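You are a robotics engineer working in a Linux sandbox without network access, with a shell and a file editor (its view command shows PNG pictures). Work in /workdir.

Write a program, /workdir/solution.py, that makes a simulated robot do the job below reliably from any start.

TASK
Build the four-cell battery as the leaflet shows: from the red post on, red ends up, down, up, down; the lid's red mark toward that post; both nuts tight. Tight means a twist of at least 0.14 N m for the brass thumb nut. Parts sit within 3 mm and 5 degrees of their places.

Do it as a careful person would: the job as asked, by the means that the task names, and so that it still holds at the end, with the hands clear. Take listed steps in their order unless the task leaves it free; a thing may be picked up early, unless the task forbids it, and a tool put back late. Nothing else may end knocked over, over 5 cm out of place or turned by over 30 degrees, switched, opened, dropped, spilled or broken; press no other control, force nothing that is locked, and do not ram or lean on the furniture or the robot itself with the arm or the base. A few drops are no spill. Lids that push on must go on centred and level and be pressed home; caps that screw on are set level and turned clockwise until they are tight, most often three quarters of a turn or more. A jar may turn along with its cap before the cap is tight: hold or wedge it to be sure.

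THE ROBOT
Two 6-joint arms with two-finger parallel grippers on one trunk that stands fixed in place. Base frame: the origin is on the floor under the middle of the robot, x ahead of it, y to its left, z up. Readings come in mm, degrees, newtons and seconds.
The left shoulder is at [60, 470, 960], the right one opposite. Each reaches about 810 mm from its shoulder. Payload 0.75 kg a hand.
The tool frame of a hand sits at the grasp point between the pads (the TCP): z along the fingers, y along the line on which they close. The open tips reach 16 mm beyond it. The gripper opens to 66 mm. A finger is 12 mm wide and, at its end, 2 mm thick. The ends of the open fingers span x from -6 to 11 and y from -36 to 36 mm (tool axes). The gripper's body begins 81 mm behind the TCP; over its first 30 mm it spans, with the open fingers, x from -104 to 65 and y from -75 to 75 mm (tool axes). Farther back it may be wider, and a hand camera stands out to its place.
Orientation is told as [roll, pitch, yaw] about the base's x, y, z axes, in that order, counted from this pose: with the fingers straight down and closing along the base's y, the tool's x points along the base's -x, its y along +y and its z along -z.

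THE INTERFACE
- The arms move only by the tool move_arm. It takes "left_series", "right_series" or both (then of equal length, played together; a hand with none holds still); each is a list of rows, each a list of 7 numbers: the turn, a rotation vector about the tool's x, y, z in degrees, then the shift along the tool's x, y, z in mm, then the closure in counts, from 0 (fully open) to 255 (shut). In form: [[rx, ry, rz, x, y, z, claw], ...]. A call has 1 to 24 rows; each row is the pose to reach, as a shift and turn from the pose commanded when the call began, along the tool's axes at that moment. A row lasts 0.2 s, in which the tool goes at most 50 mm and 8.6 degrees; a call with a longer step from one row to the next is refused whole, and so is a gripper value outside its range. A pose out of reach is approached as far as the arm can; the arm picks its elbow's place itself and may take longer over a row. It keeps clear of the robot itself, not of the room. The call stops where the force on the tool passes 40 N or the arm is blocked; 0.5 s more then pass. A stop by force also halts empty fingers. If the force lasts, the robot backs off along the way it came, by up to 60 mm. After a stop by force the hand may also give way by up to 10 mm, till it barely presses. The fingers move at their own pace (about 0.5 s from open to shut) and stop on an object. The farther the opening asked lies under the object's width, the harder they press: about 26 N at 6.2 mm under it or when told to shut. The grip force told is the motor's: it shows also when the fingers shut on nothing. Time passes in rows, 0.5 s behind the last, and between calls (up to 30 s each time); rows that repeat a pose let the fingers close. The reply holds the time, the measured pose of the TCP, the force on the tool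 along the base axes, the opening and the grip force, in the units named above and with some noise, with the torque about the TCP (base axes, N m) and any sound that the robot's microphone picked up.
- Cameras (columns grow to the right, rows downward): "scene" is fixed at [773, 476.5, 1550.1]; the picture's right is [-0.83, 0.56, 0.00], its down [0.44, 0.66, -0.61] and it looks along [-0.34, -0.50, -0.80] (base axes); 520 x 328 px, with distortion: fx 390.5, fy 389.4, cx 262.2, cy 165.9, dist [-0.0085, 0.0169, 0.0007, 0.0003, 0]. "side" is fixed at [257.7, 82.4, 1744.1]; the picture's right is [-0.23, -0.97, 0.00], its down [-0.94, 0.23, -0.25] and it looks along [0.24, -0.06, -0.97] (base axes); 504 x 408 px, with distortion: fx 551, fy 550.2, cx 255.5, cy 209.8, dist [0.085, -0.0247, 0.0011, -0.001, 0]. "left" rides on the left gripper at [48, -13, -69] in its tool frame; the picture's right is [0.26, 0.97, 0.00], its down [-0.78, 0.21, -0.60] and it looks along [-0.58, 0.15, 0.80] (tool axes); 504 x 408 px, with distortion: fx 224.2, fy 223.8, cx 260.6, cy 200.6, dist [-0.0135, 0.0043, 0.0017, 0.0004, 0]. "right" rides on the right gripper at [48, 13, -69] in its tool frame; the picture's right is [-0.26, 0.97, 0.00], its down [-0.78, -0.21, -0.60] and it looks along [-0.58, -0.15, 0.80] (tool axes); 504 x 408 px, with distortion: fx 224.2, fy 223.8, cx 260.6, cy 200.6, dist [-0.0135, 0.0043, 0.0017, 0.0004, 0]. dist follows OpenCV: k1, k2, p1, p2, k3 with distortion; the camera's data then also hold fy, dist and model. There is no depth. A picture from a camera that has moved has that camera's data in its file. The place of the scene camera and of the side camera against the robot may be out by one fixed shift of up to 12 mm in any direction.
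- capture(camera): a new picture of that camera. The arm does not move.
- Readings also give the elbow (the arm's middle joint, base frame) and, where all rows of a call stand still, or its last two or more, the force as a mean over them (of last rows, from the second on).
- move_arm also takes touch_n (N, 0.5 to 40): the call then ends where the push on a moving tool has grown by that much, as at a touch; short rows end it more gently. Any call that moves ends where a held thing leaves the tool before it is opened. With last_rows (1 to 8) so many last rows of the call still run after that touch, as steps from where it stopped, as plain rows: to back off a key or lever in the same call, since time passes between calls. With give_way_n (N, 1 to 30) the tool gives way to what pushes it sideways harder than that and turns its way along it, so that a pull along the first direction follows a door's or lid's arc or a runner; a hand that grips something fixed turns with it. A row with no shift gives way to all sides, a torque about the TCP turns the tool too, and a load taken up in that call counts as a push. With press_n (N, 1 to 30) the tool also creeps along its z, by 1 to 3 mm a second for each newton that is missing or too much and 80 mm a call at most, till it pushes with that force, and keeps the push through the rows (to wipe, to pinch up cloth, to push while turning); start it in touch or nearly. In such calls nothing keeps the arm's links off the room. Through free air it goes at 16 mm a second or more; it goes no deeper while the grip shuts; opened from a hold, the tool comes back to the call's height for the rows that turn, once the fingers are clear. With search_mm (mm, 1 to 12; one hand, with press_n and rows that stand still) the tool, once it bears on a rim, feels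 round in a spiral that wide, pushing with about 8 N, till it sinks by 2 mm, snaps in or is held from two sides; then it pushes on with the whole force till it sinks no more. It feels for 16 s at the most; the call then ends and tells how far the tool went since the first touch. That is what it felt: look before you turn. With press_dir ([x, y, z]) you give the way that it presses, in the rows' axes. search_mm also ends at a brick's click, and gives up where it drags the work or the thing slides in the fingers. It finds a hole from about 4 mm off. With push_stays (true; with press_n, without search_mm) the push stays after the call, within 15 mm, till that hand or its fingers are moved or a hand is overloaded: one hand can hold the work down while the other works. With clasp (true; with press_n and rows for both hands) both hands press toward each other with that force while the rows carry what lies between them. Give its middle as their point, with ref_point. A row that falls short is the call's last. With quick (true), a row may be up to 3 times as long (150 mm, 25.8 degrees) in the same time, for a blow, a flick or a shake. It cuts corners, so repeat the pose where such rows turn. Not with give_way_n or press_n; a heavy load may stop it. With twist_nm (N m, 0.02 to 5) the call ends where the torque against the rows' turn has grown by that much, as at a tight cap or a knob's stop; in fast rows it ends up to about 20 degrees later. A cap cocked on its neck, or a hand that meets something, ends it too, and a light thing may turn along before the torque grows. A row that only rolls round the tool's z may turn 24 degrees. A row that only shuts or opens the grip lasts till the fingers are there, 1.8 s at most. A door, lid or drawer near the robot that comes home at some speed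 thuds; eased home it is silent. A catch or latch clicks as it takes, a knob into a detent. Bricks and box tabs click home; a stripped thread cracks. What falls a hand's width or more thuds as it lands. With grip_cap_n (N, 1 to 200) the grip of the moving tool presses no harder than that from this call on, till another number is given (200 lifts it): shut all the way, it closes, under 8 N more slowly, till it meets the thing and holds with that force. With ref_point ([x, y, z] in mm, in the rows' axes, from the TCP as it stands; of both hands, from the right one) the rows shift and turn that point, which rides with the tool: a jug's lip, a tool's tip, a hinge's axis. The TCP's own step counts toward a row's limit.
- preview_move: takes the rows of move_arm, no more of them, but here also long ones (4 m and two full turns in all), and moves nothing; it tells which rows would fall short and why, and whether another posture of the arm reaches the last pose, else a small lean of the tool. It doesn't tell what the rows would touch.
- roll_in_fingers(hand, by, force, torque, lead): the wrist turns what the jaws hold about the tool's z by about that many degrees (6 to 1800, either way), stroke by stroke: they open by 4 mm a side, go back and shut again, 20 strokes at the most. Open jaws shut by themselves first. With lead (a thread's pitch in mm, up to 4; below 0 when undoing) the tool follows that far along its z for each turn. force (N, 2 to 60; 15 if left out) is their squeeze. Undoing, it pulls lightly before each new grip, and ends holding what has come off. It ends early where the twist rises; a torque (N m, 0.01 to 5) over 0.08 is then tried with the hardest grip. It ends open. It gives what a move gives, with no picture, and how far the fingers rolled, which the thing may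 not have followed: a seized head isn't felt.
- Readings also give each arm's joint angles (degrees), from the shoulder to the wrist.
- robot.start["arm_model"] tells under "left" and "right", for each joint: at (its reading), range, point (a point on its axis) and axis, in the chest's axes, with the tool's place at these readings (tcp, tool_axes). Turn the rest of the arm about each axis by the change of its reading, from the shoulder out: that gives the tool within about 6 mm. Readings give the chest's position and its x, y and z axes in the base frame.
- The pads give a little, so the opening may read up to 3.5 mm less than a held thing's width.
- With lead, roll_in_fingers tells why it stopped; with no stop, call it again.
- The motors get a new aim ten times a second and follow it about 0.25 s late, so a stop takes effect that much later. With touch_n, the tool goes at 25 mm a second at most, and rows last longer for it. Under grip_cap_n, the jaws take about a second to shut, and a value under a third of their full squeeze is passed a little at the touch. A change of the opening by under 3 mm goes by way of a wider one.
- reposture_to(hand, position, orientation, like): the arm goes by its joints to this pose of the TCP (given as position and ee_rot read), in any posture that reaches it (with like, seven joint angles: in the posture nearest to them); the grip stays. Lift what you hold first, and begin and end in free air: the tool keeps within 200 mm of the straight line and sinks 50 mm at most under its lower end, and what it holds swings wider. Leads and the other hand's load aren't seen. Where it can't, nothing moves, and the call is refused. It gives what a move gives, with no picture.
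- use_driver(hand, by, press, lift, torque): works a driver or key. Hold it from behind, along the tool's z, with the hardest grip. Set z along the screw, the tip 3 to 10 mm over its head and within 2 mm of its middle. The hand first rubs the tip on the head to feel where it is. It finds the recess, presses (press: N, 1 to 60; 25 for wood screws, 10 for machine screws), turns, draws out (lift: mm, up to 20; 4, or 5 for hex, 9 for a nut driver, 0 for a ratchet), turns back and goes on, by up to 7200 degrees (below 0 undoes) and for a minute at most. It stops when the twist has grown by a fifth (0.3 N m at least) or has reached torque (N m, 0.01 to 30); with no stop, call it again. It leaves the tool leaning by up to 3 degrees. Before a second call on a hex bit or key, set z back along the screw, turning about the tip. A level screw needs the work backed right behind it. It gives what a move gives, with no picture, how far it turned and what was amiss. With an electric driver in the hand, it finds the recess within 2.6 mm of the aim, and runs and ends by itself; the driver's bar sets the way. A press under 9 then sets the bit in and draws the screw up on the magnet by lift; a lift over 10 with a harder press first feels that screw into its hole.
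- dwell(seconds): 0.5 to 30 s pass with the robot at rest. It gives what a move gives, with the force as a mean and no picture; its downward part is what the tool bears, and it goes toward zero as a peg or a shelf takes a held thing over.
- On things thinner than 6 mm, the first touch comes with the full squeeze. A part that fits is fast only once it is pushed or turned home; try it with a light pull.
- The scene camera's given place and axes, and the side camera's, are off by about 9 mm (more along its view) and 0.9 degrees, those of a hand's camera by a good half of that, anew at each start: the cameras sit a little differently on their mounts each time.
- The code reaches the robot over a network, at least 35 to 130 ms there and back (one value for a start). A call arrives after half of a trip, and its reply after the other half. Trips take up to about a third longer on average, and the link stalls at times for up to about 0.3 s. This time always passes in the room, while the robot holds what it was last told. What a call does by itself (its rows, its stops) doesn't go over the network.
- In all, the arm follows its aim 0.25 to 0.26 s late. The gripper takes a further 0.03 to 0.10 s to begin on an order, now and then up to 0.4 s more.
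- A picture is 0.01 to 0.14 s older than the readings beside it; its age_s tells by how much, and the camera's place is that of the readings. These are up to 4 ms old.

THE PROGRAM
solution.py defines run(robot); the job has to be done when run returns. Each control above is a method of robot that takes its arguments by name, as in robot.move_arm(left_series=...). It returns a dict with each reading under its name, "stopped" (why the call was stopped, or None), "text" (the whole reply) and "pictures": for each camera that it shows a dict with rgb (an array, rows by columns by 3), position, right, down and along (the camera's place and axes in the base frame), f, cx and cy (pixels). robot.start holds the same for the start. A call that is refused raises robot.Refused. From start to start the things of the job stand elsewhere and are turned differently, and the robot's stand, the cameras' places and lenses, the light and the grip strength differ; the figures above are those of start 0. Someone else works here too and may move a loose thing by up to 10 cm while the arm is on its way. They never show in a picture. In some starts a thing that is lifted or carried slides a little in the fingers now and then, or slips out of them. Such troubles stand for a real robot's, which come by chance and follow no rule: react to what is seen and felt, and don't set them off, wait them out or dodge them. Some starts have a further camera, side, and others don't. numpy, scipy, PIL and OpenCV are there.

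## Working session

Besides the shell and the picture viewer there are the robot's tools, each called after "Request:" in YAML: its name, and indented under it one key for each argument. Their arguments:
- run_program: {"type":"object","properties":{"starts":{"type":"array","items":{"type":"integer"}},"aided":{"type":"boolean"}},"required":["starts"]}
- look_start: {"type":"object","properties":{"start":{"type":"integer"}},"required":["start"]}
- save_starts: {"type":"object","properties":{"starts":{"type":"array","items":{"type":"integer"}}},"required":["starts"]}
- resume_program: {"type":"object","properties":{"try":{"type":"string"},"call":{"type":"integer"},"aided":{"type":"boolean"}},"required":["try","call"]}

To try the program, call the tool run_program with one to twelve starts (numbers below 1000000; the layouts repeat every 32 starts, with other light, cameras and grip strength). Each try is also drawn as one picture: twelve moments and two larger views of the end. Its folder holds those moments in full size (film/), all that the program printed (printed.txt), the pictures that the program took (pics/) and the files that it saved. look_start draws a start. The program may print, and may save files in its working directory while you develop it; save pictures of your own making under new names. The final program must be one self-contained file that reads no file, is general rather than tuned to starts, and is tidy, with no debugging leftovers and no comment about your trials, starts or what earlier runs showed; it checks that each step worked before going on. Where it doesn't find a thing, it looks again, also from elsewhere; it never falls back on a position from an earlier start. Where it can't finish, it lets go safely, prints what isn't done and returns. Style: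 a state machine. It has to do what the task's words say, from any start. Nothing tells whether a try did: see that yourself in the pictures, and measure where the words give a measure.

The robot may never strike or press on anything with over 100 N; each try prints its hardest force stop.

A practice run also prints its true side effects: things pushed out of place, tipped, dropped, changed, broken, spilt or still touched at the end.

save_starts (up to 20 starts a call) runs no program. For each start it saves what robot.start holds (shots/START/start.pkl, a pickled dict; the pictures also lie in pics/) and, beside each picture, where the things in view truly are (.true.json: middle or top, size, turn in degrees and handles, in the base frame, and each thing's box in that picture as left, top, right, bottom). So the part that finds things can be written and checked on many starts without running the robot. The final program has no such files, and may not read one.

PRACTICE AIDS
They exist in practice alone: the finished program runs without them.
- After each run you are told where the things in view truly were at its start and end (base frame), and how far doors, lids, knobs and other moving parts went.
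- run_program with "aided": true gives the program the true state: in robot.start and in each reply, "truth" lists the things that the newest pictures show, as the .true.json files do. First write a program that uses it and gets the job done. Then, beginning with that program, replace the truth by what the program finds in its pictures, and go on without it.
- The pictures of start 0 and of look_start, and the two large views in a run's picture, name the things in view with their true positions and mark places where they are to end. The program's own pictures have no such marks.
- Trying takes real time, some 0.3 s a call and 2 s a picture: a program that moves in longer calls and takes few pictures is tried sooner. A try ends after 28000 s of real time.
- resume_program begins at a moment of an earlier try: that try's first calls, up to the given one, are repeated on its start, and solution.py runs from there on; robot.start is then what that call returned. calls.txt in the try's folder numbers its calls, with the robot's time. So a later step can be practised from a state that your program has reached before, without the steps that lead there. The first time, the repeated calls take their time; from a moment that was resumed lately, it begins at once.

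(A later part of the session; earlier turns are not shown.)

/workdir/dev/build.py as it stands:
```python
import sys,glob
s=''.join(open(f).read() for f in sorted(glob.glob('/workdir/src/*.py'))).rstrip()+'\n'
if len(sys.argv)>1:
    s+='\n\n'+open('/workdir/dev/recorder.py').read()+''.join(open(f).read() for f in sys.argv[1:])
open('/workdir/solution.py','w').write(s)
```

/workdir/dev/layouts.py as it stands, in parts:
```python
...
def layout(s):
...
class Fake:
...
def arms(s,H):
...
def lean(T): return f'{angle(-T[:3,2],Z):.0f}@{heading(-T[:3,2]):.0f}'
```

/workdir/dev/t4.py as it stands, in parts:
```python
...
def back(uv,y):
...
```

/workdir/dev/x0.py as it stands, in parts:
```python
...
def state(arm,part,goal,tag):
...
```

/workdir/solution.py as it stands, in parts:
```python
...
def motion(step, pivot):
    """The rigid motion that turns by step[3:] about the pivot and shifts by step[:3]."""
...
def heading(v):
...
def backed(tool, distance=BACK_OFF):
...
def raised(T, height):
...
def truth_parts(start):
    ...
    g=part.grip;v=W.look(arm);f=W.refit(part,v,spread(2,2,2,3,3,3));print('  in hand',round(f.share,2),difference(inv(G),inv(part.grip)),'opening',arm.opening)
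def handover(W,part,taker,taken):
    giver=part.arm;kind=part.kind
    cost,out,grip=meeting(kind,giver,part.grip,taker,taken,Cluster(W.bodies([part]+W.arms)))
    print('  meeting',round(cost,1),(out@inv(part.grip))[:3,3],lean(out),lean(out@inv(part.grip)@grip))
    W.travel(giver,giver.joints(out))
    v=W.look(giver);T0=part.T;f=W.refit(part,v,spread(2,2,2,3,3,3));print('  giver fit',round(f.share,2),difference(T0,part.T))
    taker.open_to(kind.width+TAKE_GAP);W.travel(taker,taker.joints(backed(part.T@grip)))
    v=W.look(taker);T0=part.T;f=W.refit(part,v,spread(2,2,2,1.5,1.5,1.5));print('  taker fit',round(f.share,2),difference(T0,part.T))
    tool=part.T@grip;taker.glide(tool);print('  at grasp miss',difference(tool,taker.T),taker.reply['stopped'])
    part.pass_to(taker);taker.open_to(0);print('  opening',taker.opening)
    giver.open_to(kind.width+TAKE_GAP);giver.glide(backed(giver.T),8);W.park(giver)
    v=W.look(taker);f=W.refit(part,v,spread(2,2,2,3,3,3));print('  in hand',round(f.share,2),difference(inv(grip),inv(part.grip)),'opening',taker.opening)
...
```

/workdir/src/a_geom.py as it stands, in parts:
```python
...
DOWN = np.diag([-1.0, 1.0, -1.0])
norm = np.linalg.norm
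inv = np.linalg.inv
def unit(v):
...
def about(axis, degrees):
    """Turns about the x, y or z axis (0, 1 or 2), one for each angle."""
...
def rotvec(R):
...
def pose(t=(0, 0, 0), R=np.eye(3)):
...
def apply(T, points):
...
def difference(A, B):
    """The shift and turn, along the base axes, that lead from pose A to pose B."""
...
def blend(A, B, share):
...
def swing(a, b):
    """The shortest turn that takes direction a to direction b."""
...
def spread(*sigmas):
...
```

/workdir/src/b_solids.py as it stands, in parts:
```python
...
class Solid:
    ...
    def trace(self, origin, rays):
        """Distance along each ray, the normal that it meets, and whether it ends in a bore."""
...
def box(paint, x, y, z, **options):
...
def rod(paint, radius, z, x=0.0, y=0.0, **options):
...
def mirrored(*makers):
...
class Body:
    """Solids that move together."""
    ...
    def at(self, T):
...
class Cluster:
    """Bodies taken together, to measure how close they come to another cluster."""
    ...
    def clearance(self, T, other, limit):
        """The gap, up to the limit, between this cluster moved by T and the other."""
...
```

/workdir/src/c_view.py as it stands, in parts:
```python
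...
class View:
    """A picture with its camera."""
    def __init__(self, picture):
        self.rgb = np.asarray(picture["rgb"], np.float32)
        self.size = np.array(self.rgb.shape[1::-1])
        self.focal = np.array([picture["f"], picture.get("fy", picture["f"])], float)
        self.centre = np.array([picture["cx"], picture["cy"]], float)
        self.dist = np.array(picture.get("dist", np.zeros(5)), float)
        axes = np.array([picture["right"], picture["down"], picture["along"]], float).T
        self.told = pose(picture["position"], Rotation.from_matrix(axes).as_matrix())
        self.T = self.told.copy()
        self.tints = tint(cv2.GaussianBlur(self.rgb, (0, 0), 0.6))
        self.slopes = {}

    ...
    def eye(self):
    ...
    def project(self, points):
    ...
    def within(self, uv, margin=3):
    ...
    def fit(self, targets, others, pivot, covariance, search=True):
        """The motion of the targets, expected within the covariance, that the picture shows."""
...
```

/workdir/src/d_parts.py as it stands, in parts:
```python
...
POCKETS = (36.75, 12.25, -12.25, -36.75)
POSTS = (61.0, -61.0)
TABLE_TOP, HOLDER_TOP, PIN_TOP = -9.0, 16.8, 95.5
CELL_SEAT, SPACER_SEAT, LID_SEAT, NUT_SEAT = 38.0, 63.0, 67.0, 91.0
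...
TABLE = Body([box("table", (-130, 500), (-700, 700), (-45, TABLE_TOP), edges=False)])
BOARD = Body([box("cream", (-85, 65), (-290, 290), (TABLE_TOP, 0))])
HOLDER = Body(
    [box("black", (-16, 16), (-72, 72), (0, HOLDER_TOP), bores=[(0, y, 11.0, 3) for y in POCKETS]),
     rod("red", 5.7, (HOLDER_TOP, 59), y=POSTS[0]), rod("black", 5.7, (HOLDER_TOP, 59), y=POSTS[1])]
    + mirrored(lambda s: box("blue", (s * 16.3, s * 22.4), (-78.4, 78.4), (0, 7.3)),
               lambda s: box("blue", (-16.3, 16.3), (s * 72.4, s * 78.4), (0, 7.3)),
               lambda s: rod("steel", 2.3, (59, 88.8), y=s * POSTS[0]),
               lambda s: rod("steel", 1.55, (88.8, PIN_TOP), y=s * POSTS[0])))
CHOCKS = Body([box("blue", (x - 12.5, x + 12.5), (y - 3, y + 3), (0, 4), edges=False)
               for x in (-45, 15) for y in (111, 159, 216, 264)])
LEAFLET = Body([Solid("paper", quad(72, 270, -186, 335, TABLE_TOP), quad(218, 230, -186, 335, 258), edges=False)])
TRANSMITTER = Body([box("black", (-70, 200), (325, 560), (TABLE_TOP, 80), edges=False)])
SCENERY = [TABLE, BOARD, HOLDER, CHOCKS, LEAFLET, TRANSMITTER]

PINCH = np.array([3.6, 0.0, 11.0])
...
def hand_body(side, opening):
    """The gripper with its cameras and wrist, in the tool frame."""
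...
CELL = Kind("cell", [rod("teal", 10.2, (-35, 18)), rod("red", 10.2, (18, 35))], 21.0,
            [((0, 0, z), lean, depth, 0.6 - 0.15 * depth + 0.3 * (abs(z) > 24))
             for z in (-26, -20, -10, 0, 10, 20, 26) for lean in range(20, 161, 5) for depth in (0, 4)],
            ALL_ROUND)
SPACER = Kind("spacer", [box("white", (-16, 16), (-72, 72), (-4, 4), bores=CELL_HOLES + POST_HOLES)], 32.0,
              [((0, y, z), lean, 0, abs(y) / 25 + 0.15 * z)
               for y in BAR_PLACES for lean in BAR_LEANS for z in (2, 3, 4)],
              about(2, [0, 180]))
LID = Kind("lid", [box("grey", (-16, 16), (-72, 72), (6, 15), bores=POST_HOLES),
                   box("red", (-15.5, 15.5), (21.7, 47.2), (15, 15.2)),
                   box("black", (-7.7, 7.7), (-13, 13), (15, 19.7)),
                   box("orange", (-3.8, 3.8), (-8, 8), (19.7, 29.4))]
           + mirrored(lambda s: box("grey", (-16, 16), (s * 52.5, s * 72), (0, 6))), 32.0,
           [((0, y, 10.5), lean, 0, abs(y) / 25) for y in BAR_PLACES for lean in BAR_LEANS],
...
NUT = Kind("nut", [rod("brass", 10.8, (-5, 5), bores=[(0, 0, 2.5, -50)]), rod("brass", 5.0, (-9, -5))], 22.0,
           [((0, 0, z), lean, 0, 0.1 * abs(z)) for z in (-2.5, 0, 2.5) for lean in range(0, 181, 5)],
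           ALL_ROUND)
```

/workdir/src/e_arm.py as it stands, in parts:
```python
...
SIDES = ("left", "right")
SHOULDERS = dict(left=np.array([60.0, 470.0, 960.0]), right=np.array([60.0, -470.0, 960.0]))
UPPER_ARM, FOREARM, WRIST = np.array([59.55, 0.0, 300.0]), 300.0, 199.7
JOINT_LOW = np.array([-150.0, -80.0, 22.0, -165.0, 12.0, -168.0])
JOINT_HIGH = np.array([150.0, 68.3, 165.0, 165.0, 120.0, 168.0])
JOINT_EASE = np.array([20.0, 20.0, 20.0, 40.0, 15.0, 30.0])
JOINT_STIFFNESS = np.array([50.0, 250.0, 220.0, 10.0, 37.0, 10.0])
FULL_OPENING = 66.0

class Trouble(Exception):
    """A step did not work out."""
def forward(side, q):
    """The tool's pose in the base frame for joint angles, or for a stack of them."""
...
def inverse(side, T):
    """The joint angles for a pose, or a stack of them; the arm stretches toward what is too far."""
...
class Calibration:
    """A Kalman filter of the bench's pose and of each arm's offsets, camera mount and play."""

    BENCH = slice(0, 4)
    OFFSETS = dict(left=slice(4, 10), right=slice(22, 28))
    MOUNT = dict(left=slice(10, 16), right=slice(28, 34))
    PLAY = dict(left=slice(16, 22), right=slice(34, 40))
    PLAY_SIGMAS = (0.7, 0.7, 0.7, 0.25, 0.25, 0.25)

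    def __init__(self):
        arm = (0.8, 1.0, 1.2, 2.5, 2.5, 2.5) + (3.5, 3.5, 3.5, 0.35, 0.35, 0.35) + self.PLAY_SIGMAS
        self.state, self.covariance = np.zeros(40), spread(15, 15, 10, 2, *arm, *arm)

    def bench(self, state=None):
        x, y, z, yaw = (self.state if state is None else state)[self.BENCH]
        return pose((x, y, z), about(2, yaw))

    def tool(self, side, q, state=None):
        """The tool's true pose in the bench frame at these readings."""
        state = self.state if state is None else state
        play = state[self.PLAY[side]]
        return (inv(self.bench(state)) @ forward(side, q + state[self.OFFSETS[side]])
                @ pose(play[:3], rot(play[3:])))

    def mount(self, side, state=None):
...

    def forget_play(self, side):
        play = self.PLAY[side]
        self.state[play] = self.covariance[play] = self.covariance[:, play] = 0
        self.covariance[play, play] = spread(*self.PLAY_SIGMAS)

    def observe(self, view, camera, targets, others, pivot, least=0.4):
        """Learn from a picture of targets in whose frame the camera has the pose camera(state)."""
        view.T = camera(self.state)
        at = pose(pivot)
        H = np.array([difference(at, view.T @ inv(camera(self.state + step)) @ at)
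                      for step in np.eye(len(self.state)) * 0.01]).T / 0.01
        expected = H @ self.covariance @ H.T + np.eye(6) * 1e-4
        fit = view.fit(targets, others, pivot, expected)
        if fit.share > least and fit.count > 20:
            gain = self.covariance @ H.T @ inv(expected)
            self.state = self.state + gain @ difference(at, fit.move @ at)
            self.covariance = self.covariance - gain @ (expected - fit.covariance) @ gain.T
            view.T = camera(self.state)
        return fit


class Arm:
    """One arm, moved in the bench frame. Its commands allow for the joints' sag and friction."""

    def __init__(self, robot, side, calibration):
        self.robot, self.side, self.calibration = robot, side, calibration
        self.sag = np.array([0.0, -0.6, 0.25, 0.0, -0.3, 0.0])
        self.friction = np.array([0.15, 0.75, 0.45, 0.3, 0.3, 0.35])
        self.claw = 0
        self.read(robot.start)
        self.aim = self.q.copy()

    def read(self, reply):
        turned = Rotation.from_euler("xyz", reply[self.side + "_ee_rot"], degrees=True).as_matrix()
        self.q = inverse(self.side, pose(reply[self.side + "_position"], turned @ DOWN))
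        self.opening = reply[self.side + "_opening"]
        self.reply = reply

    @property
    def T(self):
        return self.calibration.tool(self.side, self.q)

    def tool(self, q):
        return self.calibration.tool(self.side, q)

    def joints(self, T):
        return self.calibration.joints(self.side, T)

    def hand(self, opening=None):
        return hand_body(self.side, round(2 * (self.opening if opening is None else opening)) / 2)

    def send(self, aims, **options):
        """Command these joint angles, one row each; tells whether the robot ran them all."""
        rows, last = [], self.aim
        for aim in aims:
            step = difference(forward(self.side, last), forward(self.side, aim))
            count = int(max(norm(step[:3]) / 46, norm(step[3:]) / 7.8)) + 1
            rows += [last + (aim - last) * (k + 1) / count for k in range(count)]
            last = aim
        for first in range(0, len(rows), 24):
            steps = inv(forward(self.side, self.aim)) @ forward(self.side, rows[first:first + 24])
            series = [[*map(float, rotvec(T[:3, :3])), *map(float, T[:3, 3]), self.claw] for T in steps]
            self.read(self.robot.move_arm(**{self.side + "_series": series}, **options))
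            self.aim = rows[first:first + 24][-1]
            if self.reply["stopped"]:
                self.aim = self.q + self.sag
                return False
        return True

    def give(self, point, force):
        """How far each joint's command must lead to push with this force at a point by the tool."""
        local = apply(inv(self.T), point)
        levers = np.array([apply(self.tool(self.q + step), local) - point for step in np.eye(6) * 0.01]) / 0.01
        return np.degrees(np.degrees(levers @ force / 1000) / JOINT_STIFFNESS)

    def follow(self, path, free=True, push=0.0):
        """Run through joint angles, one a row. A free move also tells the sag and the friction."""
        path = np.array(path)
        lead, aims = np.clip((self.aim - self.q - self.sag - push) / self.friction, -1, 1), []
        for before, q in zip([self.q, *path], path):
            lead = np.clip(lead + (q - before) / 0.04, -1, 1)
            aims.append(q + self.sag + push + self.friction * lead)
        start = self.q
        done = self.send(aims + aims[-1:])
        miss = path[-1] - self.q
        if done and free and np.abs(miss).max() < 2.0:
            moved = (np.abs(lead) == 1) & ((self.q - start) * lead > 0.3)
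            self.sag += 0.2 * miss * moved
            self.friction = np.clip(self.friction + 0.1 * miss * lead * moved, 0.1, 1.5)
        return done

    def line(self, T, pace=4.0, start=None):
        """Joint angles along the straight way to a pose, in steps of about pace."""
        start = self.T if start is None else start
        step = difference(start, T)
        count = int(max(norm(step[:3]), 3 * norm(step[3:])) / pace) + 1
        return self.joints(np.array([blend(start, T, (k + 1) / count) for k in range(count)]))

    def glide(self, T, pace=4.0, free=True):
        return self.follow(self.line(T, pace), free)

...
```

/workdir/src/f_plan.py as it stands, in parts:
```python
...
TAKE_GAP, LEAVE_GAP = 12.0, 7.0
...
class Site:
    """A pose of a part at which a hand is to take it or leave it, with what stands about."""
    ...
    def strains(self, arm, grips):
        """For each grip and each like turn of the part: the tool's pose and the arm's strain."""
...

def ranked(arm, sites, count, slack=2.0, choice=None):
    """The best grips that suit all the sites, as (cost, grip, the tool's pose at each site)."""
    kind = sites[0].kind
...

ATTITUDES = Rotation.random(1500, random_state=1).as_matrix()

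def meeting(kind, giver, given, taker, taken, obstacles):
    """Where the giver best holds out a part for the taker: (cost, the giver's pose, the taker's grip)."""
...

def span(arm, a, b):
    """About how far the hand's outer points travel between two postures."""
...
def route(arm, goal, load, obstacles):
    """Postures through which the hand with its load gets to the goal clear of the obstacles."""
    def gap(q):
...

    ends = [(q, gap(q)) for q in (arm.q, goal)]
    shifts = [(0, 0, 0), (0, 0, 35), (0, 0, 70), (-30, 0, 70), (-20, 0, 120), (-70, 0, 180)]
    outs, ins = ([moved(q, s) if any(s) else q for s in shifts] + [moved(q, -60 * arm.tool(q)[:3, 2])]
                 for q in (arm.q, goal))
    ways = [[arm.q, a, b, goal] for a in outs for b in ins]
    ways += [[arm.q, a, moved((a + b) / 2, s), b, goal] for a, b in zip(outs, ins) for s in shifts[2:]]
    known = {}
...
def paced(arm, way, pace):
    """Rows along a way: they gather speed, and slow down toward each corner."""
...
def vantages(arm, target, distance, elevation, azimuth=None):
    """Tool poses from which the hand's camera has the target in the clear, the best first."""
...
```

```bash
cd /workdir && python3 - <<'E'
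import re
s=open('src/e_arm.py').read()
head=s[:s.index('class Arm:')]
head=head.replace('''JOINT_STIFFNESS = np.array([50.0, 250.0, 220.0, 10.0, 37.0, 10.0])
''','''JOINT_SPARE = np.array([10.0, 1.3, 4.0, 5.0, 5.0, 4.0])
JOINT_STIFFNESS = np.array([50.0, 250.0, 220.0, 10.0, 37.0, 10.0])
JOINT_LAG = np.array([[-0.15, -0.1, -0.3, -0.35, -0.55, -0.35], [0.15, 0.3, 0.7, 0.2, 0.3, 0.35]])
JOINT_LAG_AT_STRETCH = np.array([[0.0, -1.8, 0.0, 0.0, 0.0, 0.0], [0.0, 0.0, 0.0, 0.0, 0.0, 0.0]])
''')
head=head.replace('''    """A Kalman filter of the bench's pose and of each arm's offsets, camera mount and play."""
''','''    """A Kalman filter of the bench, of the holder on it and of each arm's offsets, camera mount and play."""
''')
head=head.replace('''    PLAY_SIGMAS = (0.7, 0.7, 0.7, 0.25, 0.25, 0.25)

    def __init__(self):
        arm = (0.8, 1.0, 1.2, 2.5, 2.5, 2.5) + (3.5, 3.5, 3.5, 0.35, 0.35, 0.35) + self.PLAY_SIGMAS
        self.state, self.covariance = np.zeros(40), spread(15, 15, 10, 2, *arm, *arm)
''','''    HOLDER = slice(40, 43)

    def __init__(self):
        arm = (0.8, 1.0, 1.2, 2.5, 2.5, 2.5, 3.5, 3.5, 3.5, 0.35, 0.35, 0.35, 0.7, 0.7, 0.7, 0.25, 0.25, 0.25)
        self.prior = spread(15, 15, 10, 2, *arm, *arm, 0.6, 0.6, 0.35)
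        self.state, self.covariance = np.zeros(43), self.prior.copy()
''')
head=head.replace('''    def tool(self, side, q, state=None):''','''    def holder(self, state=None):
        x, y, yaw = (self.state if state is None else state)[self.HOLDER]
        return pose((x, y, 0), about(2, yaw))

    def tool(self, side, q, state=None):''')
head=head.replace('''    def forget_play(self, side):
        play = self.PLAY[side]
        self.state[play] = self.covariance[play] = self.covariance[:, play] = 0
        self.covariance[play, play] = spread(*self.PLAY_SIGMAS)
''','''    def camera(self, side, q, state=None):
        return self.tool(side, q, state) @ self.mount(side, state)

    def forget(self, span):
        self.state[span] = self.covariance[span] = self.covariance[:, span] = 0
        self.covariance[span, span] = self.prior[span, span]
''')
head=head.replace('''            self.covariance = self.covariance - gain @ (expected - fit.covariance) @ gain.T
            view.T = camera(self.state)
        return fit
''','''            self.covariance = self.covariance - gain @ (expected - fit.covariance) @ gain.T
        view.covariance = H @ self.covariance @ H.T
        return fit
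''')
arm='''class Arm:
    """One arm, moved in the bench frame.

    A joint trails its command by one lag when it turns down and by another when it turns up.
    The commands lead by these lags, which every free move measures anew.
    """

    def __init__(self, robot, side, calibration, readings):
        self.robot, self.side, self.calibration, self.readings = robot, side, calibration, readings
        self.trim, self.claw = np.zeros((2, 6)), 0
        self.aim = self.q

    @property
    def q(self):
        turned = Rotation.from_euler("xyz", self.readings[self.side + "_ee_rot"], degrees=True).as_matrix()
        return inverse(self.side, pose(self.readings[self.side + "_position"], turned @ DOWN))

    @property
    def opening(self):
        return self.readings[self.side + "_opening"]

    @property
    def T(self):
        return self.tool(self.q)

    @property
    def outward(self):
        """The level direction from the shoulder to the hand."""
        return unit((self.T[:3, 3] - apply(inv(self.calibration.bench()), SHOULDERS[self.side])) * (1, 1, 0))

    def tool(self, q):
        return self.calibration.tool(self.side, q)

    def joints(self, T):
        return self.calibration.joints(self.side, T)

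    def hand(self):
        return hand_body(self.side, round(2 * self.opening) / 2)

    def lags(self, q):
        stretch = norm((forward(self.side, q) @ (0, 0, -WRIST, 1))[:2] - SHOULDERS[self.side][:2]) / 590
        return JOINT_LAG + JOINT_LAG_AT_STRETCH * stretch ** 1.5 + self.trim

    def send(self, aims, **options):
        """Command these joint angles, one row each."""
        rows, last = [], self.aim
        for aim in np.clip(aims, JOINT_LOW - JOINT_SPARE, JOINT_HIGH + JOINT_SPARE):
            step = difference(forward(self.side, last), forward(self.side, aim))
            count = int(max(norm(step[:3]) / 46, norm(step[3:]) / 7.8)) + 1
            rows += [last + (aim - last) * (k + 1) / count for k in range(count)]
            last = aim
        for first in range(0, len(rows), 24):
            steps = inv(forward(self.side, self.aim)) @ forward(self.side, rows[first:first + 24])
            series = [[*map(float, rotvec(T[:3, :3])), *map(float, T[:3, 3]), self.claw] for T in steps]
            self.readings.update(self.robot.move_arm(**{self.side + "_series": series}, **options))
            self.aim = rows[first:first + 24][-1]
            if self.readings["stopped"]:
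                self.aim = self.q + self.lags(self.q).mean(0)
                raise Trouble(f"the {self.side} arm was stopped: {self.readings['stopped']}")

    def give(self, point, force):
        """How far each joint's command must lead to push with this force at a point by the tool."""
        q, local = self.q, apply(inv(self.T), point)
        levers = np.array([apply(self.tool(q + step), local) - point for step in np.eye(6) * 0.01]) / 0.01
        return np.degrees(np.degrees(levers @ force / 1000) / JOINT_STIFFNESS)

    def follow(self, path, push=0.0, learn=0.0):
        """Run through joint angles, one a row. Without a push, the joints are left at ease."""
        path, q = np.array(path), self.q
        down, up = self.lags(q)
        share, aims = np.clip((self.aim - q - push - down) / (up - down), 0, 1), []
        for before, q in zip([q, *path], path):
            down, up = self.lags(q)
            share = np.clip(share + (q - before) / 0.03, 0, 1)
            aims.append(q + down + share * (up - down) + push)
        self.send(aims + [aims[-1]] * 2 + ([] if np.any(push) else [q + (down + up) / 2]))
        miss = np.clip(path[-1] - self.q, -1, 1)
        self.trim = np.clip(self.trim + learn * miss * [share == 0, share == 1], -1.5, 1.5)
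        down, up = self.lags(q)
        self.trim += np.maximum(down + 0.1 - up, 0) * [[-0.5], [0.5]]

    def line(self, T, pace):
        """Joint angles along the straight way to a pose, in steps of about pace."""
        start = self.T
        step = difference(start, T)
        count = int(max(norm(step[:3]), 3 * norm(step[3:])) / pace) + 1
        path = self.joints(np.array([blend(start, T, (k + 1) / count) for k in range(count)]))
        if (np.clip(path, JOINT_LOW - JOINT_SPARE, JOINT_HIGH + JOINT_SPARE) != path).any():
            raise Trouble(f"the {self.side} arm does not reach")
        return path

    def glide(self, T, pace=5.0, within=np.inf):
        """Go straight to a pose through free air, and correct until it is that close."""
        for _ in range(5):
            self.follow(self.line(T, pace), learn=0.8)
            miss = difference(self.T, T)
            if norm(miss * (1, 1, 0.5, 0.7, 0.7, 0.7)) < within:
                return
        if norm(miss) > 4:
            raise Trouble(f"the {self.side} arm is held up")

    def open_to(self, opening, **options):
        claw = int(round(255 * (1 - np.clip(opening / FULL_OPENING, 0, 1))))
        if claw != self.claw or options:
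            self.claw = claw
            self.send([self.aim] * 2, **options)


'''
open('src/e_arm.py','w').write(head+arm)

s=open('src/c_view.py').read()
s=s.replace('''        self.T = self.told.copy()
''','''        self.T, self.covariance = self.told.copy(), spread(6, 6, 6, 0.6, 0.6, 0.6)
''')
open('src/c_view.py','w').write(s)

s=open('src/d_parts.py').read()
s=s.replace('''BOARD = Body([box("cream", (-85, 65), (-290, 290), (TABLE_TOP, 0))])
''','''BOARD = Body([box("cream", (-85, 65), (-290, 290), (TABLE_TOP, 0))]
             + mirrored(lambda s: box("blue", (s * 16.6, s * 22.4), (-78.4, 78.4), (0, 7.3)),
                        lambda s: box("blue", (-16.6, 16.6), (s * 72.6, s * 78.4), (0, 7.3))))
''')
s=s.replace('''    + mirrored(lambda s: box("blue", (s * 16.3, s * 22.4), (-78.4, 78.4), (0, 7.3)),
               lambda s: box("blue", (-16.3, 16.3), (s * 72.4, s * 78.4), (0, 7.3)),
               lambda s: rod("steel", 2.3''','''    + mirrored(lambda s: rod("steel", 2.3''')
s=s.replace('SCENERY = [TABLE, BOARD, HOLDER, CHOCKS, LEAFLET, TRANSMITTER]','SCENERY = [TABLE, BOARD, CHOCKS, LEAFLET, TRANSMITTER]')
open('src/d_parts.py','w').write(s)
E
ls runs/010_start1/pics | head -50
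```

```text
000_left.json
000_left.png
000_right.json
000_right.png
000_scene.json
000_scene.png
000_side.json
000_side.png
```

```bash
cd /workdir && python3 - <<'E'
s=open('src/e_arm.py').read()
s=s.replace('''of the bench, of the holder on it and of each arm's''','''of the bench's pose and of each arm's''')
s=s.replace('''    HOLDER = slice(40, 43)
''','')
s=s.replace('''*arm, *arm, 0.6, 0.6, 0.35)''','*arm, *arm)').replace('np.zeros(43)','np.zeros(40)')
s=s.replace('''    def holder(self, state=None):
        x, y, yaw = (self.state if state is None else state)[self.HOLDER]
        return pose((x, y, 0), about(2, yaw))

''','')
s=s.replace('''    def forget(self, span):
        self.state[span] = self.covariance[span] = self.covariance[:, span] = 0
        self.covariance[span, span] = self.prior[span, span]
''','''    def forget_play(self, side):
        play = self.PLAY[side]
        self.state[play] = self.covariance[play] = self.covariance[:, play] = 0
        self.covariance[play, play] = self.prior[play, play]
''')
s=s.replace('''        view.covariance = H @ self.covariance @ H.T
''','''            view.T = camera(self.state)
        view.covariance = H @ self.covariance @ H.T
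''')
open('src/e_arm.py','w').write(s)
E
cat > src/g_work.py <<'E'
# ----------------------------------------------------------------------------
# The workplace: what is known of it, and the moves and looks that all steps use.
# ----------------------------------------------------------------------------
class Part:
    """A loose part: it lies at a pose, or an arm holds it with a grip."""

    def __init__(self, kind, T):
        self.kind, self.lying, self.arm, self.grip = kind, T, None, None

    @property
    def T(self):
        return self.arm.T @ inv(self.grip) if self.arm else self.lying

    @T.setter
    def T(self, T):
        self.lying = T
        if self.arm:
            self.grip = inv(T) @ self.arm.T

    @property
    def place(self):
        return self.T[:3, 3]

    @property
    def body(self):
        return self.kind.body.at(self.T)

    def pass_to(self, arm):
        T, self.arm = self.T, arm
        self.T = T

    def like(self, goal):
        """Of the poses that are as good as the goal, the nearest."""
        T = self.T
        if self.kind.round:
            return pose(goal[:3, 3], swing(T[:3, 2], goal[:3, 2]) @ T[:3, :3])
        return min(goal @ self.kind.turns, key=lambda like: norm(difference(like, T)))


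class Workplace:
    def __init__(self, robot):
        self.robot, self.calibration, self.readings = robot, Calibration(), dict(robot.start)
        self.arms = [Arm(robot, side, self.calibration, self.readings) for side in SIDES]
        self.holder, self.parts = HOLDER.at(np.eye(4)), []

    def other(self, arm):
        return self.arms[arm is self.arms[0]]

    def bodies(self, *without):
        """The scenery, the parts and the hands."""
        return ([body for body in SCENERY + [self.holder] if body not in without]
                + [part.body for part in self.parts if part not in without]
                + [arm.hand().at(arm.T) for arm in self.arms if arm not in without])

    def load(self, arm):
        return [part for part in self.parts if part.arm is arm]

    def travel(self, arm, T):
        """Go to a pose by a free way."""
        held, goal = self.load(arm), np.clip(arm.joints(T), JOINT_LOW, JOINT_HIGH)
        load = Cluster([arm.hand()] + [part.kind.body.at(inv(part.grip)) for part in held])
        way = route(arm, goal, load, Cluster(self.bodies(arm, *held)))
        arm.follow(paced(arm, way, 40.0 if held else 55.0), learn=0.3)
        if np.abs(goal - arm.q).max() > 4:
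            raise Trouble(f"the {arm.side} arm did not get where it should")

    def park(self, arm):
        outward = np.sign(SHOULDERS[arm.side][1])
        rest = inverse(arm.side, pose((330, 300 * outward, 1010), about(2, -30 * outward) @ DOWN))
        if np.abs(rest - arm.q).max() > 5:
            self.travel(arm, arm.tool(rest))

    def picture(self, camera):
        return View(self.robot.capture(camera=camera)["pictures"][camera])

    def look(self, arm):
        """A picture from this hand, with its camera placed by the holder and the board."""
        view, q, marks = self.picture(arm.side), arm.q, [self.holder, BOARD]
        self.calibration.forget_play(arm.side)
        self.calibration.observe(view, lambda state: self.calibration.camera(arm.side, q, state),
                                 marks, self.bodies(*marks), arm.T[:3, 3])
        return view

    def learn_mount(self, arm, view):
        """Place the camera on its hand by the finger tips that it sees."""
        backdrop = Body([box("table", (-900, 900), (-900, 900), (100, 110))])
        self.calibration.observe(copy.copy(view), lambda state: self.calibration.mount(arm.side, state),
                                 [arm.hand()], [backdrop], PINCH, least=0.25)

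    def refit(self, part, view, covariance, least=0.45):
        """Correct the part's pose from a picture; gives the fit if the picture bears it out."""
        fit = view.fit([part.body], self.bodies(part), part.place, covariance)
        if fit.share > least:
            part.T = fit.move @ part.T
            return fit
        return None

    def refit_holder(self, view):
        """The holder has some play in its frame."""
        play = spread(0.5, 0.5, 0.01, 0.01, 0.01, 0.25)
        fit = view.fit([self.holder], self.bodies(self.holder), np.zeros(3), play, search=False)
        if fit.share > 0.45:
            self.holder.T = fit.move @ self.holder.T

    def measure(self, part, arms):
        """Find the part against the holder in pictures from these hands."""
        covariance, seen = spread(2, 2, 2, 3, 3, 3), False
        for arm in arms:
            view = self.look(arm)
            self.refit_holder(view)
            fit = self.refit(part, view, covariance)
            if fit:
                covariance, seen = fit.covariance + view.covariance + spread(*[0.15] * 6), True
        if not seen:
            raise Trouble(f"the {part.kind.name} is not where it should be")

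    def watch(self, arm, points, distance, elevation, azimuth=None):
        """Bring the hand's camera to where it sees these points; tells whether there is such a place."""
        points = np.atleast_2d(points)
        bodies, hand = self.bodies(arm), arm.hand()
        obstacles, cluster = Cluster(bodies), Cluster([hand])
        lens = View(self.robot.start["pictures"][arm.side])
        best = (0.0, None)
        for rank, tool in enumerate(vantages(arm, points.mean(0), distance, elevation, azimuth)[:400]):
            lens.T = tool @ self.calibration.mount(arm.side)
            uv = lens.project(points)
            depth = lens.trace([hand.at(tool)] + bodies, uv)[0]
            seen = (lens.within(uv, 12) & (depth > norm(points - lens.eye, axis=1) - 14)).mean()
            if seen - rank / 600 > best[0] and cluster.clearance(tool, obstacles, 30) >= 30:
                best = (seen - rank / 600, tool)
            if best[0] > 1 - (rank + 1) / 600:
                break
        if best[1] is not None:
            self.travel(arm, best[1])
        return best[1] is not None


E
cat dev/p1.py dev/layouts.py
```

```text
from layouts import *
for s in map(int,sys.argv[1:]):
    H,P=layout(s);cal,A=arms(s,H);done=[];print('start',s,H)
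    goals=[(CELL,pose((0,y,CELL_SEAT),about(0,180*(k%2))),22) for k,y in enumerate(POCKETS)]+[(SPACER,pose((0,0,SPACER_SEAT)),45),(LID,pose((0,0,LID_SEAT)),38)]+[(NUT,pose((0,y,NUT_SEAT)),22) for y in POSTS]
    for kind,T,rise in goals:
        t=time.time()
        i=min([i for i,p in enumerate(P) if p[0] is kind],key=lambda i:norm(P[i][1][:3,3]));_,T0=P.pop(i)
        O=SCENERY+done+[k.body.at(x) for k,x in P]
        pick=Site(kind,T0,O,TAKE_GAP,25,.3);place=Site(kind,T,O,LEAVE_GAP,rise,1.)
        out=''
        for a in A:
            for name,S in (('pick',[pick]),('place',[place]),('both',[pick,place])):
                r=ranked(a,S,1)
                out+=f' | {a.side[0]} {name} '+(f'{r[0][0]:.1f} '+' '.join(lean(x) for x in r[0][2])+(f' g{apply(r[0][1],PINCH)[1:].round().astype(int)}' if name=='place' else '') if r else '-')
        print(f'{kind.name:6}',out,f'{time.time()-t:.0f}s');done.append(kind.body.at(T))
from lib import *
def things(s):
    seen={}
    for f in glob.glob(f'/workdir/shots/{s%32}/pics/*.true.json'):
        for t in json.load(open(f))['things']: seen[(t['name'],tuple(t['centre']))]=t
    return [seen[k] for k in sorted(seen)]
def layout(s):
    T=things(s);H=np.array([t for t in T if t['name']=='cell holder'][0]['centre']);H[2]=758.8
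    P=[]
    for t in T:
        c=np.array(t['centre'])-H
        if t['name']=='teal cell': P.append((CELL,pose(c,about(0,90))))
        if t['name']=='white spacer': P.append((SPACER,pose(c,about(2,t['yaw']+90)@about(1,-t['tilt']))))
        if t['name']=='grey contact lid': P.append((LID,pose((c[0],c[1],0),about(2,t['yaw']+90))))
        if t['name']=='brass thumb nut':
            R=about(1,-t['tilt']) if t['tilt']<80 else about(2,t['yaw'])@about(1,-t['tilt'])
            P.append((NUT,pose(c+2*R[:,2],R)))
    return H,P
class Fake:
    def __init__(s,k): s.start=pickle.load(open(f'/workdir/shots/{k}/start.pkl','rb'))
def arms(s,H):
    cal=Calibration();cal.state[:3]=H;return cal,[Arm(Fake(s),h,cal) for h in SIDES]
def lean(T): return f'{angle(-T[:3,2],Z):.0f}@{heading(-T[:3,2]):.0f}'
```

```bash
cd /workdir && python3 - <<'E'
s=open('src/f_plan.py').read()
a=s.index('def ranked(');b=s.index('ATTITUDES =')
s=s[:a]+'''def ranked(arm, sites, count):
    """The best unlike grips that suit all the sites, as (cost, grip, the tool's pose at the first site)."""
    def alike(a, b):
        return norm(apply(a, PINCH) - apply(b, PINCH)) + 40 * norm(a[:3, :3] - b[:3, :3]) < 21

    kind = sites[0].kind
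    bounds = kind.flaws + sum(site.strains(arm, kind.grips)[1].min(1) for site in sites)
    found = []
    for k in np.argsort(bounds):
        grip, limit = kind.grips[k], found[-1][0] if len(found) == count else 20.0
        if bounds[k] >= limit:
            break
        limit = min([limit] + [option[0] - 0.1 for option in found if alike(option[1], grip)])
        cost, tools = kind.flaws[k], []
        for site in sites:
            if max(cost, bounds[k]) < limit:
                extra, tool = site.best(arm, grip, limit - cost)
                cost, tools = cost + extra, tools + [tool]
        if len(tools) == len(sites) and cost < limit:
            found = [option for option in found if not alike(option[1], grip)] + [(cost, grip, tools[0])]
            found = sorted(found, key=lambda option: option[0])[:count]
    return found


'''+s[b:]
a=s.index('def span(')
s=s[:a]+'''class Course:
    """The ways to bring a part to a site: in one hand, or passed to the other and perhaps back."""

    PASSING = 3.0

    def __init__(self, arms, leave, obstacles):
        self.arms, self.leave, self.kind, self.obstacles = arms, leave, leave.kind, Cluster(obstacles)
        self.finals = {arm: ranked(arm, [leave], 6) for arm in arms}

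    def onward(self, arm, grip, passes, bound=np.inf):
        """The cost from this grip on, and the next passing as (the giver's pose, the taker's grip)."""
        taker = self.arms[arm is self.arms[0]]
        best = (self.leave.best(arm, grip, bound)[0], None)
        options = [option[:2] for option in self.finals[taker]] if passes else []
        if passes > 1:
            between = np.argsort(self.kind.flaws + np.random.default_rng(0).uniform(0, 3, len(self.kind.flaws)))
            options += [(None, self.kind.grips[k]) for k in between[:24]]
        for rest, taken in options:
            if rest is None and best[0] < np.inf:
                break
            if self.PASSING + (rest or 0) + 1 < min(best[0], bound):
                cost, held_out, taken = meeting(self.kind, arm, grip, taker, taken, self.obstacles)
                if cost < np.inf:
                    cost += self.PASSING + (self.onward(taker, taken, 1)[0] if rest is None else rest)
                    best = min(best, (cost, (held_out, taken)), key=lambda option: option[0])
        return best

    def start(self, take):
        """The arm that best takes the part up and its tool's pose there, or None."""
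        best = (np.inf, None)
        for arm in self.arms:
            for cost, _, tool in ranked(arm, [take, self.leave], 1) if self.finals[arm] else []:
                best = min(best, (cost, (arm, tool)), key=lambda option: option[0])
        least = min([option[0] for options in self.finals.values() for option in options], default=np.inf)
        if least + self.PASSING + 1 < best[0]:
            options = sorted(((option, arm) for arm in self.arms for option in ranked(arm, [take], 10)),
                             key=lambda pair: pair[0][0])
            for passes in (1, 2):
                for (cost, grip, tool), arm in options:
                    if cost + least + passes * self.PASSING + 2 < best[0] and (passes == 1 or best[1] is None):
                        cost += self.onward(arm, grip, passes, best[0] - cost)[0]
                        best = min(best, (cost, (arm, tool)), key=lambda option: option[0])
        return best[1]


'''+s[a:]
s=s.replace('''    ends = [(q, gap(q)) for q in (arm.q, goal)]
''','''    start = arm.q
    ends = [(q, gap(q)) for q in (start, goal)]
''').replace('''                 for q in (arm.q, goal))
    ways = [[arm.q, a, b, goal] for a in outs for b in ins]
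    ways += [[arm.q, a, moved''','''                 for q in (start, goal))
    ways = [[start, a, b, goal] for a in outs for b in ins]
    ways += [[start, a, moved''')
open('src/f_plan.py','w').write(s)

s=open('src/d_parts.py').read()
s=s.rstrip()+'''


class Seat:
    """Where a part belongs on the holder, and the heights above that at which it can catch on its way down."""

    def __init__(self, name, kind, T, catches, rest=0.0):
        self.name, self.kind, self.T, self.catches, self.rest = name, kind, T, catches, rest


SEATS = ([Seat(f"cell {k + 1}", CELL, pose((0, y, CELL_SEAT), about(0, 180 * (k % 2))), (13.8,))
          for k, y in enumerate(POCKETS)]
         + [Seat("spacer", SPACER, pose((0, 0, SPACER_SEAT)), (36.5, 29.8, 14.0)),
            Seat("lid", LID, pose((0, 0, LID_SEAT)), (28.5, 21.8))]
         + [Seat(f"nut on the {colour} post", NUT, pose((0, y, NUT_SEAT)), (13.5,), 6.8)
            for colour, y in zip(("red", "black"), POSTS)])


'''
open('src/d_parts.py','w').write(s)
E
cat > dev/p1.py <<'E'
from layouts import *
for s in map(int,sys.argv[1:]):
    H,P=layout(s);W=Workplace(Fake(s));W.calibration.state[:3]=H;W.parts=[Part(k,T) for k,T in P];done=[];print('start',s,H,end=' ')
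    for seat in SEATS:
        t=time.time();kind=seat.kind
        part=min([p for p in W.parts if p.kind is kind and p not in done],key=lambda p:norm(p.place-seat.T[:3,3]))
        O=W.bodies(part,*W.arms)
        C=Course(W.arms,Site(kind,seat.T,O,LEAVE_GAP,seat.catches[0]+8,1.),O);r=C.start(Site(kind,part.T,O,TAKE_GAP,25,.3))
        out='NONE'
        if r:
            arm,tool=r;grip=inv(part.T)@tool;out=arm.side[0]+lean(tool)
            for k in range(3):
                c,nx=C.onward(arm,grip,2)
                if not nx: break
                arm=W.other(arm);grip=nx[1];out+='>'+arm.side[0]
            out+=f' {c:.1f} '+(lean(C.leave.best(arm,grip)[1]) if c<99 else 'NONE')
        print(f'| {kind.name[0]} {out} {time.time()-t:.0f}s',end=' ',flush=True);part.T=seat.T;done.append(part)
    print()
E
(OMP_NUM_THREADS=1 python3 dev/p1.py 1 0 16 22 > /tmp/a.txt 2>&1 &  OMP_NUM_THREADS=1 python3 dev/p1.py 10 31 26 25 > /tmp/b.txt 2>&1; wait); cat /tmp/a.txt /tmp/b.txt
```

```text
start 1 [485.  -90.  758.8] | c l35@90>r 0.1 20@-120 14s | c l30@90 0.9 60@90 8s | c l21@-110 2.8 70@90 12s | c l0@-180>r 0.2 20@-97 12s | s r0@-180 0.2 0@-180 1s | l r5@-90 0.2 5@-90 0s | n r20@-135 0.2 20@-135 7s | n r5@-135 0.1 5@-143 7s 
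start 0 [585.   10.  758.8] | c l25@90>r 1.1 50@-128 9s | c l40@90 1.8 50@98 10s | c l15@90>r 1.1 55@-98 13s | c l5@-90>r 0.8 45@-105 9s | s r55@-90 1.2 55@-90 0s | l NONE 15s | n l35@142 0.2 35@135 3s | n r51@180 0.2 35@-143 3s 
start 16 [535.   10.  758.8] | c l9@-146 2.8 85@-172 11s | c l30@90 0.7 60@90 9s | c l26@-106 1.2 65@90 9s | c l5@90>r 0.3 35@-97 16s | s r55@-127 0.6 55@-90 1s | l r50@-90 0.9 50@-90 0s | n NONE 5s | n l15@126>r 0.5 75@-98 10s 
start 22 [435.   10.  758.8] | c l15@-90 0.5 75@90 7s | c l30@90 0.5 60@90 11s | c l30@-90 0.6 60@90 11s | c l5@90>r 0.1 20@-97 20s | s r15@-70 0.2 15@-90 2s | l r20@-90 0.4 20@-90 0s | n l0@-180 0.1 0@-180 8s | n l15@-173 2.1 90@180 7s 
start 10 [585.   10.  758.8] | c l25@90>r 1.1 50@-128 9s | c l40@90 1.8 50@98 11s | c l15@90>r 1.2 55@-98 13s | c l5@-90>r 0.8 45@-105 10s | s r55@-73 1.2 55@-90 0s | l NONE 15s | n l30@135 0.2 30@135 3s | n l50@-150 0.5 50@135 3s 
start 31 [ 535.  -140.   758.8] | c l40@90>r 0.1 20@-120 11s | c l35@90>r 0.2 20@-97 12s | c l15@90>r 0.2 20@-98 6s | c l10@90>r 0.2 20@-90 8s | s r5@-90 0.2 5@-90 2s | l r10@-90 0.3 10@-90 0s | n l15@131>r 0.4 45@-98 11s | n r40@-180 0.1 0@30 7s 
start 26 [ 435.  -140.   758.8] | c r10@-90 2.5 80@-165 9s | c l30@90 0.9 60@90 10s | c r40@-90 0.2 50@-90 6s | c l0@-180>r 0.2 20@-97 11s | s r0@-180 0.1 0@-180 1s | l r0@-180 0.2 0@-180 0s | n r0@-180 0.1 0@-180 8s | n r0@-180 0.1 0@-180 7s 
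start 25 [585.  -40.  758.8] | c l40@90>r 0.6 45@-128 8s | c l25@90>r 1.0 45@-97 9s | c l15@90>r 0.6 45@-98 7s | c l5@90>r 0.5 35@-105 7s | s r50@-90 1.0 50@-90 1s | l r50@-86 1.3 50@-90 0s | n l40@180 0.3 40@135 4s | n r20@180 0.2 20@-150 4s 
```

```bash
cd /workdir && cat > src/i_hands.py <<'E'
# ----------------------------------------------------------------------------
# Handling: taking a part, passing it on, and setting it into its seat.
# ----------------------------------------------------------------------------
def close_on(arm, part, **options):
    """Shut the fingers and check that they have the part's width between them."""
    arm.open_to(0, **options)
    if not -3.5 < arm.opening - part.kind.width < 1.5:
        found = arm.opening
        arm.open_to(part.kind.width + TAKE_GAP)
        arm.glide(backed(arm.T))
        raise Trouble(f"the fingers closed to {found} mm, not on the {part.kind.name}")
    part.pass_to(arm)


def approach(work, arm, part, grip, gap=TAKE_GAP):
    """Bring the open fingers round the part, looking at it on the way."""
    arm.open_to(part.kind.width + gap)
    work.travel(arm, backed(part.T @ grip))
    doubt = spread(2, 2, 2, 2, 2, 2) if part.arm else spread(3, 3, 0.7, 1, 1, 2)
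    for distance in (22.0, 0.0):
        before = part.T
        if not work.refit(part, work.look(arm), doubt):
            raise Trouble(f"the {part.kind.name} is not where it was seen")
        grip = inv(part.T) @ part.like(pose(part.place) @ pose(R=swing(before[:3, 2], part.T[:3, 2]) @ before[:3, :3])) @ grip if False else grip
        arm.glide(backed(part.T @ grip, distance), within=0.8)
        doubt = doubt / 4


def pick(work, arm, part, tool):
    approach(work, arm, part, inv(part.T) @ tool)
    close_on(arm, part)
    arm.glide(raised(arm.T, 25), within=4)
    work.measure(part, [arm])


def let_go(arm, part, gap):
    """Open the fingers and draw them off the part."""
    tool = arm.T
    if part.arm is arm:
        part.pass_to(None)
    arm.open_to(part.kind.width + gap)
    arm.glide(tool, within=1.0)
    arm.glide(backed(tool, 20), 4.0)
    arm.glide(backed(tool), 8.0)


def hand_over(work, part, held_out, taken):
    giver, taker = part.arm, work.other(part.arm)
    work.park(taker)
    work.travel(giver, held_out)
    work.measure(part, [giver])
    approach(work, taker, part, taken)
    close_on(taker, part)
    let_go(giver, part, LEAVE_GAP)
    work.park(giver)
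    work.measure(part, [taker])


def rub(part, goal, height, radius):
    """Bear lightly on what the part has caught on, and weave about until it drops in."""
    arm, beat = part.arm, np.arange(1, 17)
    swell = radius * np.minimum(1, np.minimum(beat, 16 - beat) / 2)
    across, along, twist = (swell * np.sin(2 * np.pi * beat / period + radius * 5) for period in (5.6, 9.0, 7.0))
    outward, middle = arm.outward, raised(part.like(goal), height)
    twist *= 0 if part.kind.round else 0.5
    tools = [motion(np.r_[a * np.cross(Z, outward) + b * outward, c * Z], middle[:3, 3]) @ middle @ part.grip
             for a, b, c in zip(across, along, twist)]
    arm.follow(arm.joints(np.array(tools)), push=arm.give(part.place, -1.0 * (1 + radius / 2) * Z))


def lower(part, goal, end):
    """Lower the part to this height over the goal; tells whether it got there."""
    arm, rubs = part.arm, 0

    def height():
        return part.place[2] - goal[2, 3]

    while height() > end + 0.8:
        wanted = max(end, height() - 6.0)
        arm.follow(arm.line(raised(part.like(goal), wanted) @ part.grip, 1.5))
        caught = height()
        while caught > wanted + 1.8 and height() > caught - 1.5:
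            if rubs == 4:
                return False
            rub(part, goal, caught - 0.5, 1.0 + 0.5 * rubs)
            rubs += 1
            if height() <= caught - 1.5:
                goal = pose((part.place - goal[:3, 3]) * (1, 1, 0)) @ goal
    return True


def insert(work, part, seat, leave):
    arm, watcher = part.arm, work.other(part.arm)
    tool = leave.best(arm, part.grip)[1]
    if tool is None:
        raise Trouble(f"the {part.kind.name} cannot be set in as it is held")
    work.park(watcher)
    work.travel(arm, raised(tool, leave.rise))
    watcher.open_to(FULL_OPENING)
    corners = apply(raised(seat.T, seat.catches[0]), part.kind.body.points[::9])
    eyes = [arm, watcher] if work.watch(watcher, corners, 140, 35, heading(arm.outward) + 90 * np.sign(arm.outward[1])) else [arm]
    for _ in range(3):
        for above, within in ((7.0, 1.0), (2.5, 0.3)):
            work.measure(part, eyes if within < 1 else eyes[:1])
            goal = work.holder.T @ seat.T
            arm.glide(raised(part.like(goal), seat.catches[0] + above) @ part.grip, 3.0, within)
        if lower(part, goal, seat.rest + 0.5):
            return eyes
        arm.glide(raised(arm.T, max(3.0, seat.catches[0] + 3 - part.place[2] + goal[2, 3])), 2.0)
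    raise Trouble(f"the {seat.name} does not go in")


E
python3 - <<'E'
s=open('/workdir/src/i_hands.py').read()
import re
s=s.replace('''        before = part.T
''','')
s=re.sub(r'        grip = inv\(part.T\) @ part.like.*\n','',s)
open('/workdir/src/i_hands.py','w').write(s)
E
cat > dev/y0.py <<'E'
def corners(x,y,z=0): return np.array([(a,b,z) for a in np.linspace(*x,3) for b in np.linspace(*y,5)])
def setup(robot):
    W=Workplace(robot);H,W.parts=truth_parts(robot.start);W.calibration.state[:3]=H+[3,-3,2]
    for a in W.arms: W.park(a)
    for a in W.arms:
        s=1 if a.side=='left' else -1
        W.watch(a,corners((-100,60),(0,s*280)),260,65);W.learn_mount(a,W.look(a))
        a.open_to(30);W.learn_mount(a,W.look(a))
        W.watch(a,corners((-22,22),(-78,78)),170,50);W.learn_mount(a,W.look(a))
        W.park(a)
    W.done=[]
    return W
def fetch(W,seat):
    kind=seat.kind
    part=min([p for p in W.parts if p.kind is kind and p not in W.done],key=lambda p:norm(p.place-seat.T[:3,3]))
    O=W.bodies(part,*W.arms)
    C=Course(W.arms,Site(kind,seat.T,O,LEAVE_GAP,seat.catches[0]+12,1.),O);arm,tool=C.start(Site(kind,part.T,O,TAKE_GAP,25,.3))
    print('==',seat.name,arm.side,lean(tool),'call',len(W.robot.log));W.park(W.other(arm))
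    pick(W,arm,part,tool)
    for k in range(3):
        c,nx=C.onward(part.arm,part.grip,2)
        if not nx: break
        print(' handover');hand_over(W,part,*nx)
    return part,C.leave
def checkpoint(W,name):
    import copy
    d=dict(state=W.calibration.state,cov=W.calibration.covariance,holder=W.holder.T,arms=[(a.trim,a.claw,a.aim) for a in W.arms],
      parts=[(p.kind.name,p.lying,p.arm and p.arm.side,p.grip,p in W.done) for p in W.parts],call=len(W.robot.log)-1,pics={k:{a:b for a,b in p.items() if a!='rgb'} for k,p in W.robot.start['pictures'].items()})
    _pickle.dump(d,open(f'cp_{name}.pkl','wb'));print('checkpoint',name,d['call'])
def restore(robot,d):
    robot.start['pictures']={k:dict(p,rgb=np.zeros((408,504,3),np.uint8)) for k,p in d['pics'].items()}
    W=Workplace(robot);W.calibration.state,W.calibration.covariance,W.holder.T=d['state'],d['cov'],d['holder'];W.done=[]
    for a,x in zip(W.arms,d['arms']): a.trim,a.claw,a.aim=x
    for n,T,side,grip,done in d['parts']:
        p=Part({k.name:k for k in(CELL,SPACER,LID,NUT)}[n],T);p.arm=side and W.arms[SIDES.index(side)];p.grip=grip;W.parts.append(p)
        if done: W.done.append(p)
    return W
TRACE=[]
def spy():
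    g=globals();f0=Arm.follow;r0=Workplace.refit;l0=lower;rub0=rub;gl0=Arm.glide
    def follow(self,path,push=0.,learn=0.):
        f0(self,path,push,learn)
        if TRACE:
            part,goal=TRACE;d=difference(part.like(goal),part.T);want=self.tool(path[-1])@inv(part.grip)
            print('   ','rub' if np.any(push) else 'low',f'want {want[2,3]-goal[2,3]:.1f}',d.round(1))
    def refit(self,part,view,cov,least=.45):
        T=part.T;fit=view.fit([part.body],self.bodies(part),part.place,cov);ok=fit.share>least
        if ok: part.T=fit.move@T
        print(f'  fit{len(self.robot.log)-1} {fit.share:.2f}/{fit.count}',difference(T,part.T).round(1));return fit if ok else None
    def lower_(part,goal,end):
        TRACE[:]=[part,goal];print('    hover',difference(part.like(goal),part.T).round(1),lean(part.arm.T),part.arm.side)
        try: return l0(part,goal,end)
        finally: TRACE[:]=[]
    Arm.follow=follow;Workplace.refit=refit;g['lower']=lower_
def place(W,seat):
    part,leave=fetch(W,seat);arm=part.arm
    eyes=insert(W,part,seat,leave);let_go(arm,part,LEAVE_GAP);part.T=part.like(W.holder.T@seat.T)
    W.measure(part,eyes);W.done.append(part);print('  SEATED',difference(part.like(W.holder.T@seat.T),part.T).round(1),'holder',difference(np.eye(4),W.holder.T).round(1)[[0,1,5]])
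    return part
E
cat > dev/y1.py <<'E'
def main(robot):
    spy();W=setup(robot)
    for seat in SEATS[:6]:
        part=place(W,seat)
        for a in W.arms: W.park(a)
        checkpoint(W,seat.name.replace(' ',''))
E
python3 dev/build.py dev/y0.py dev/y1.py && python3 -c "import ast;ast.parse(open('solution.py').read())"
```

```text
(no output)
```

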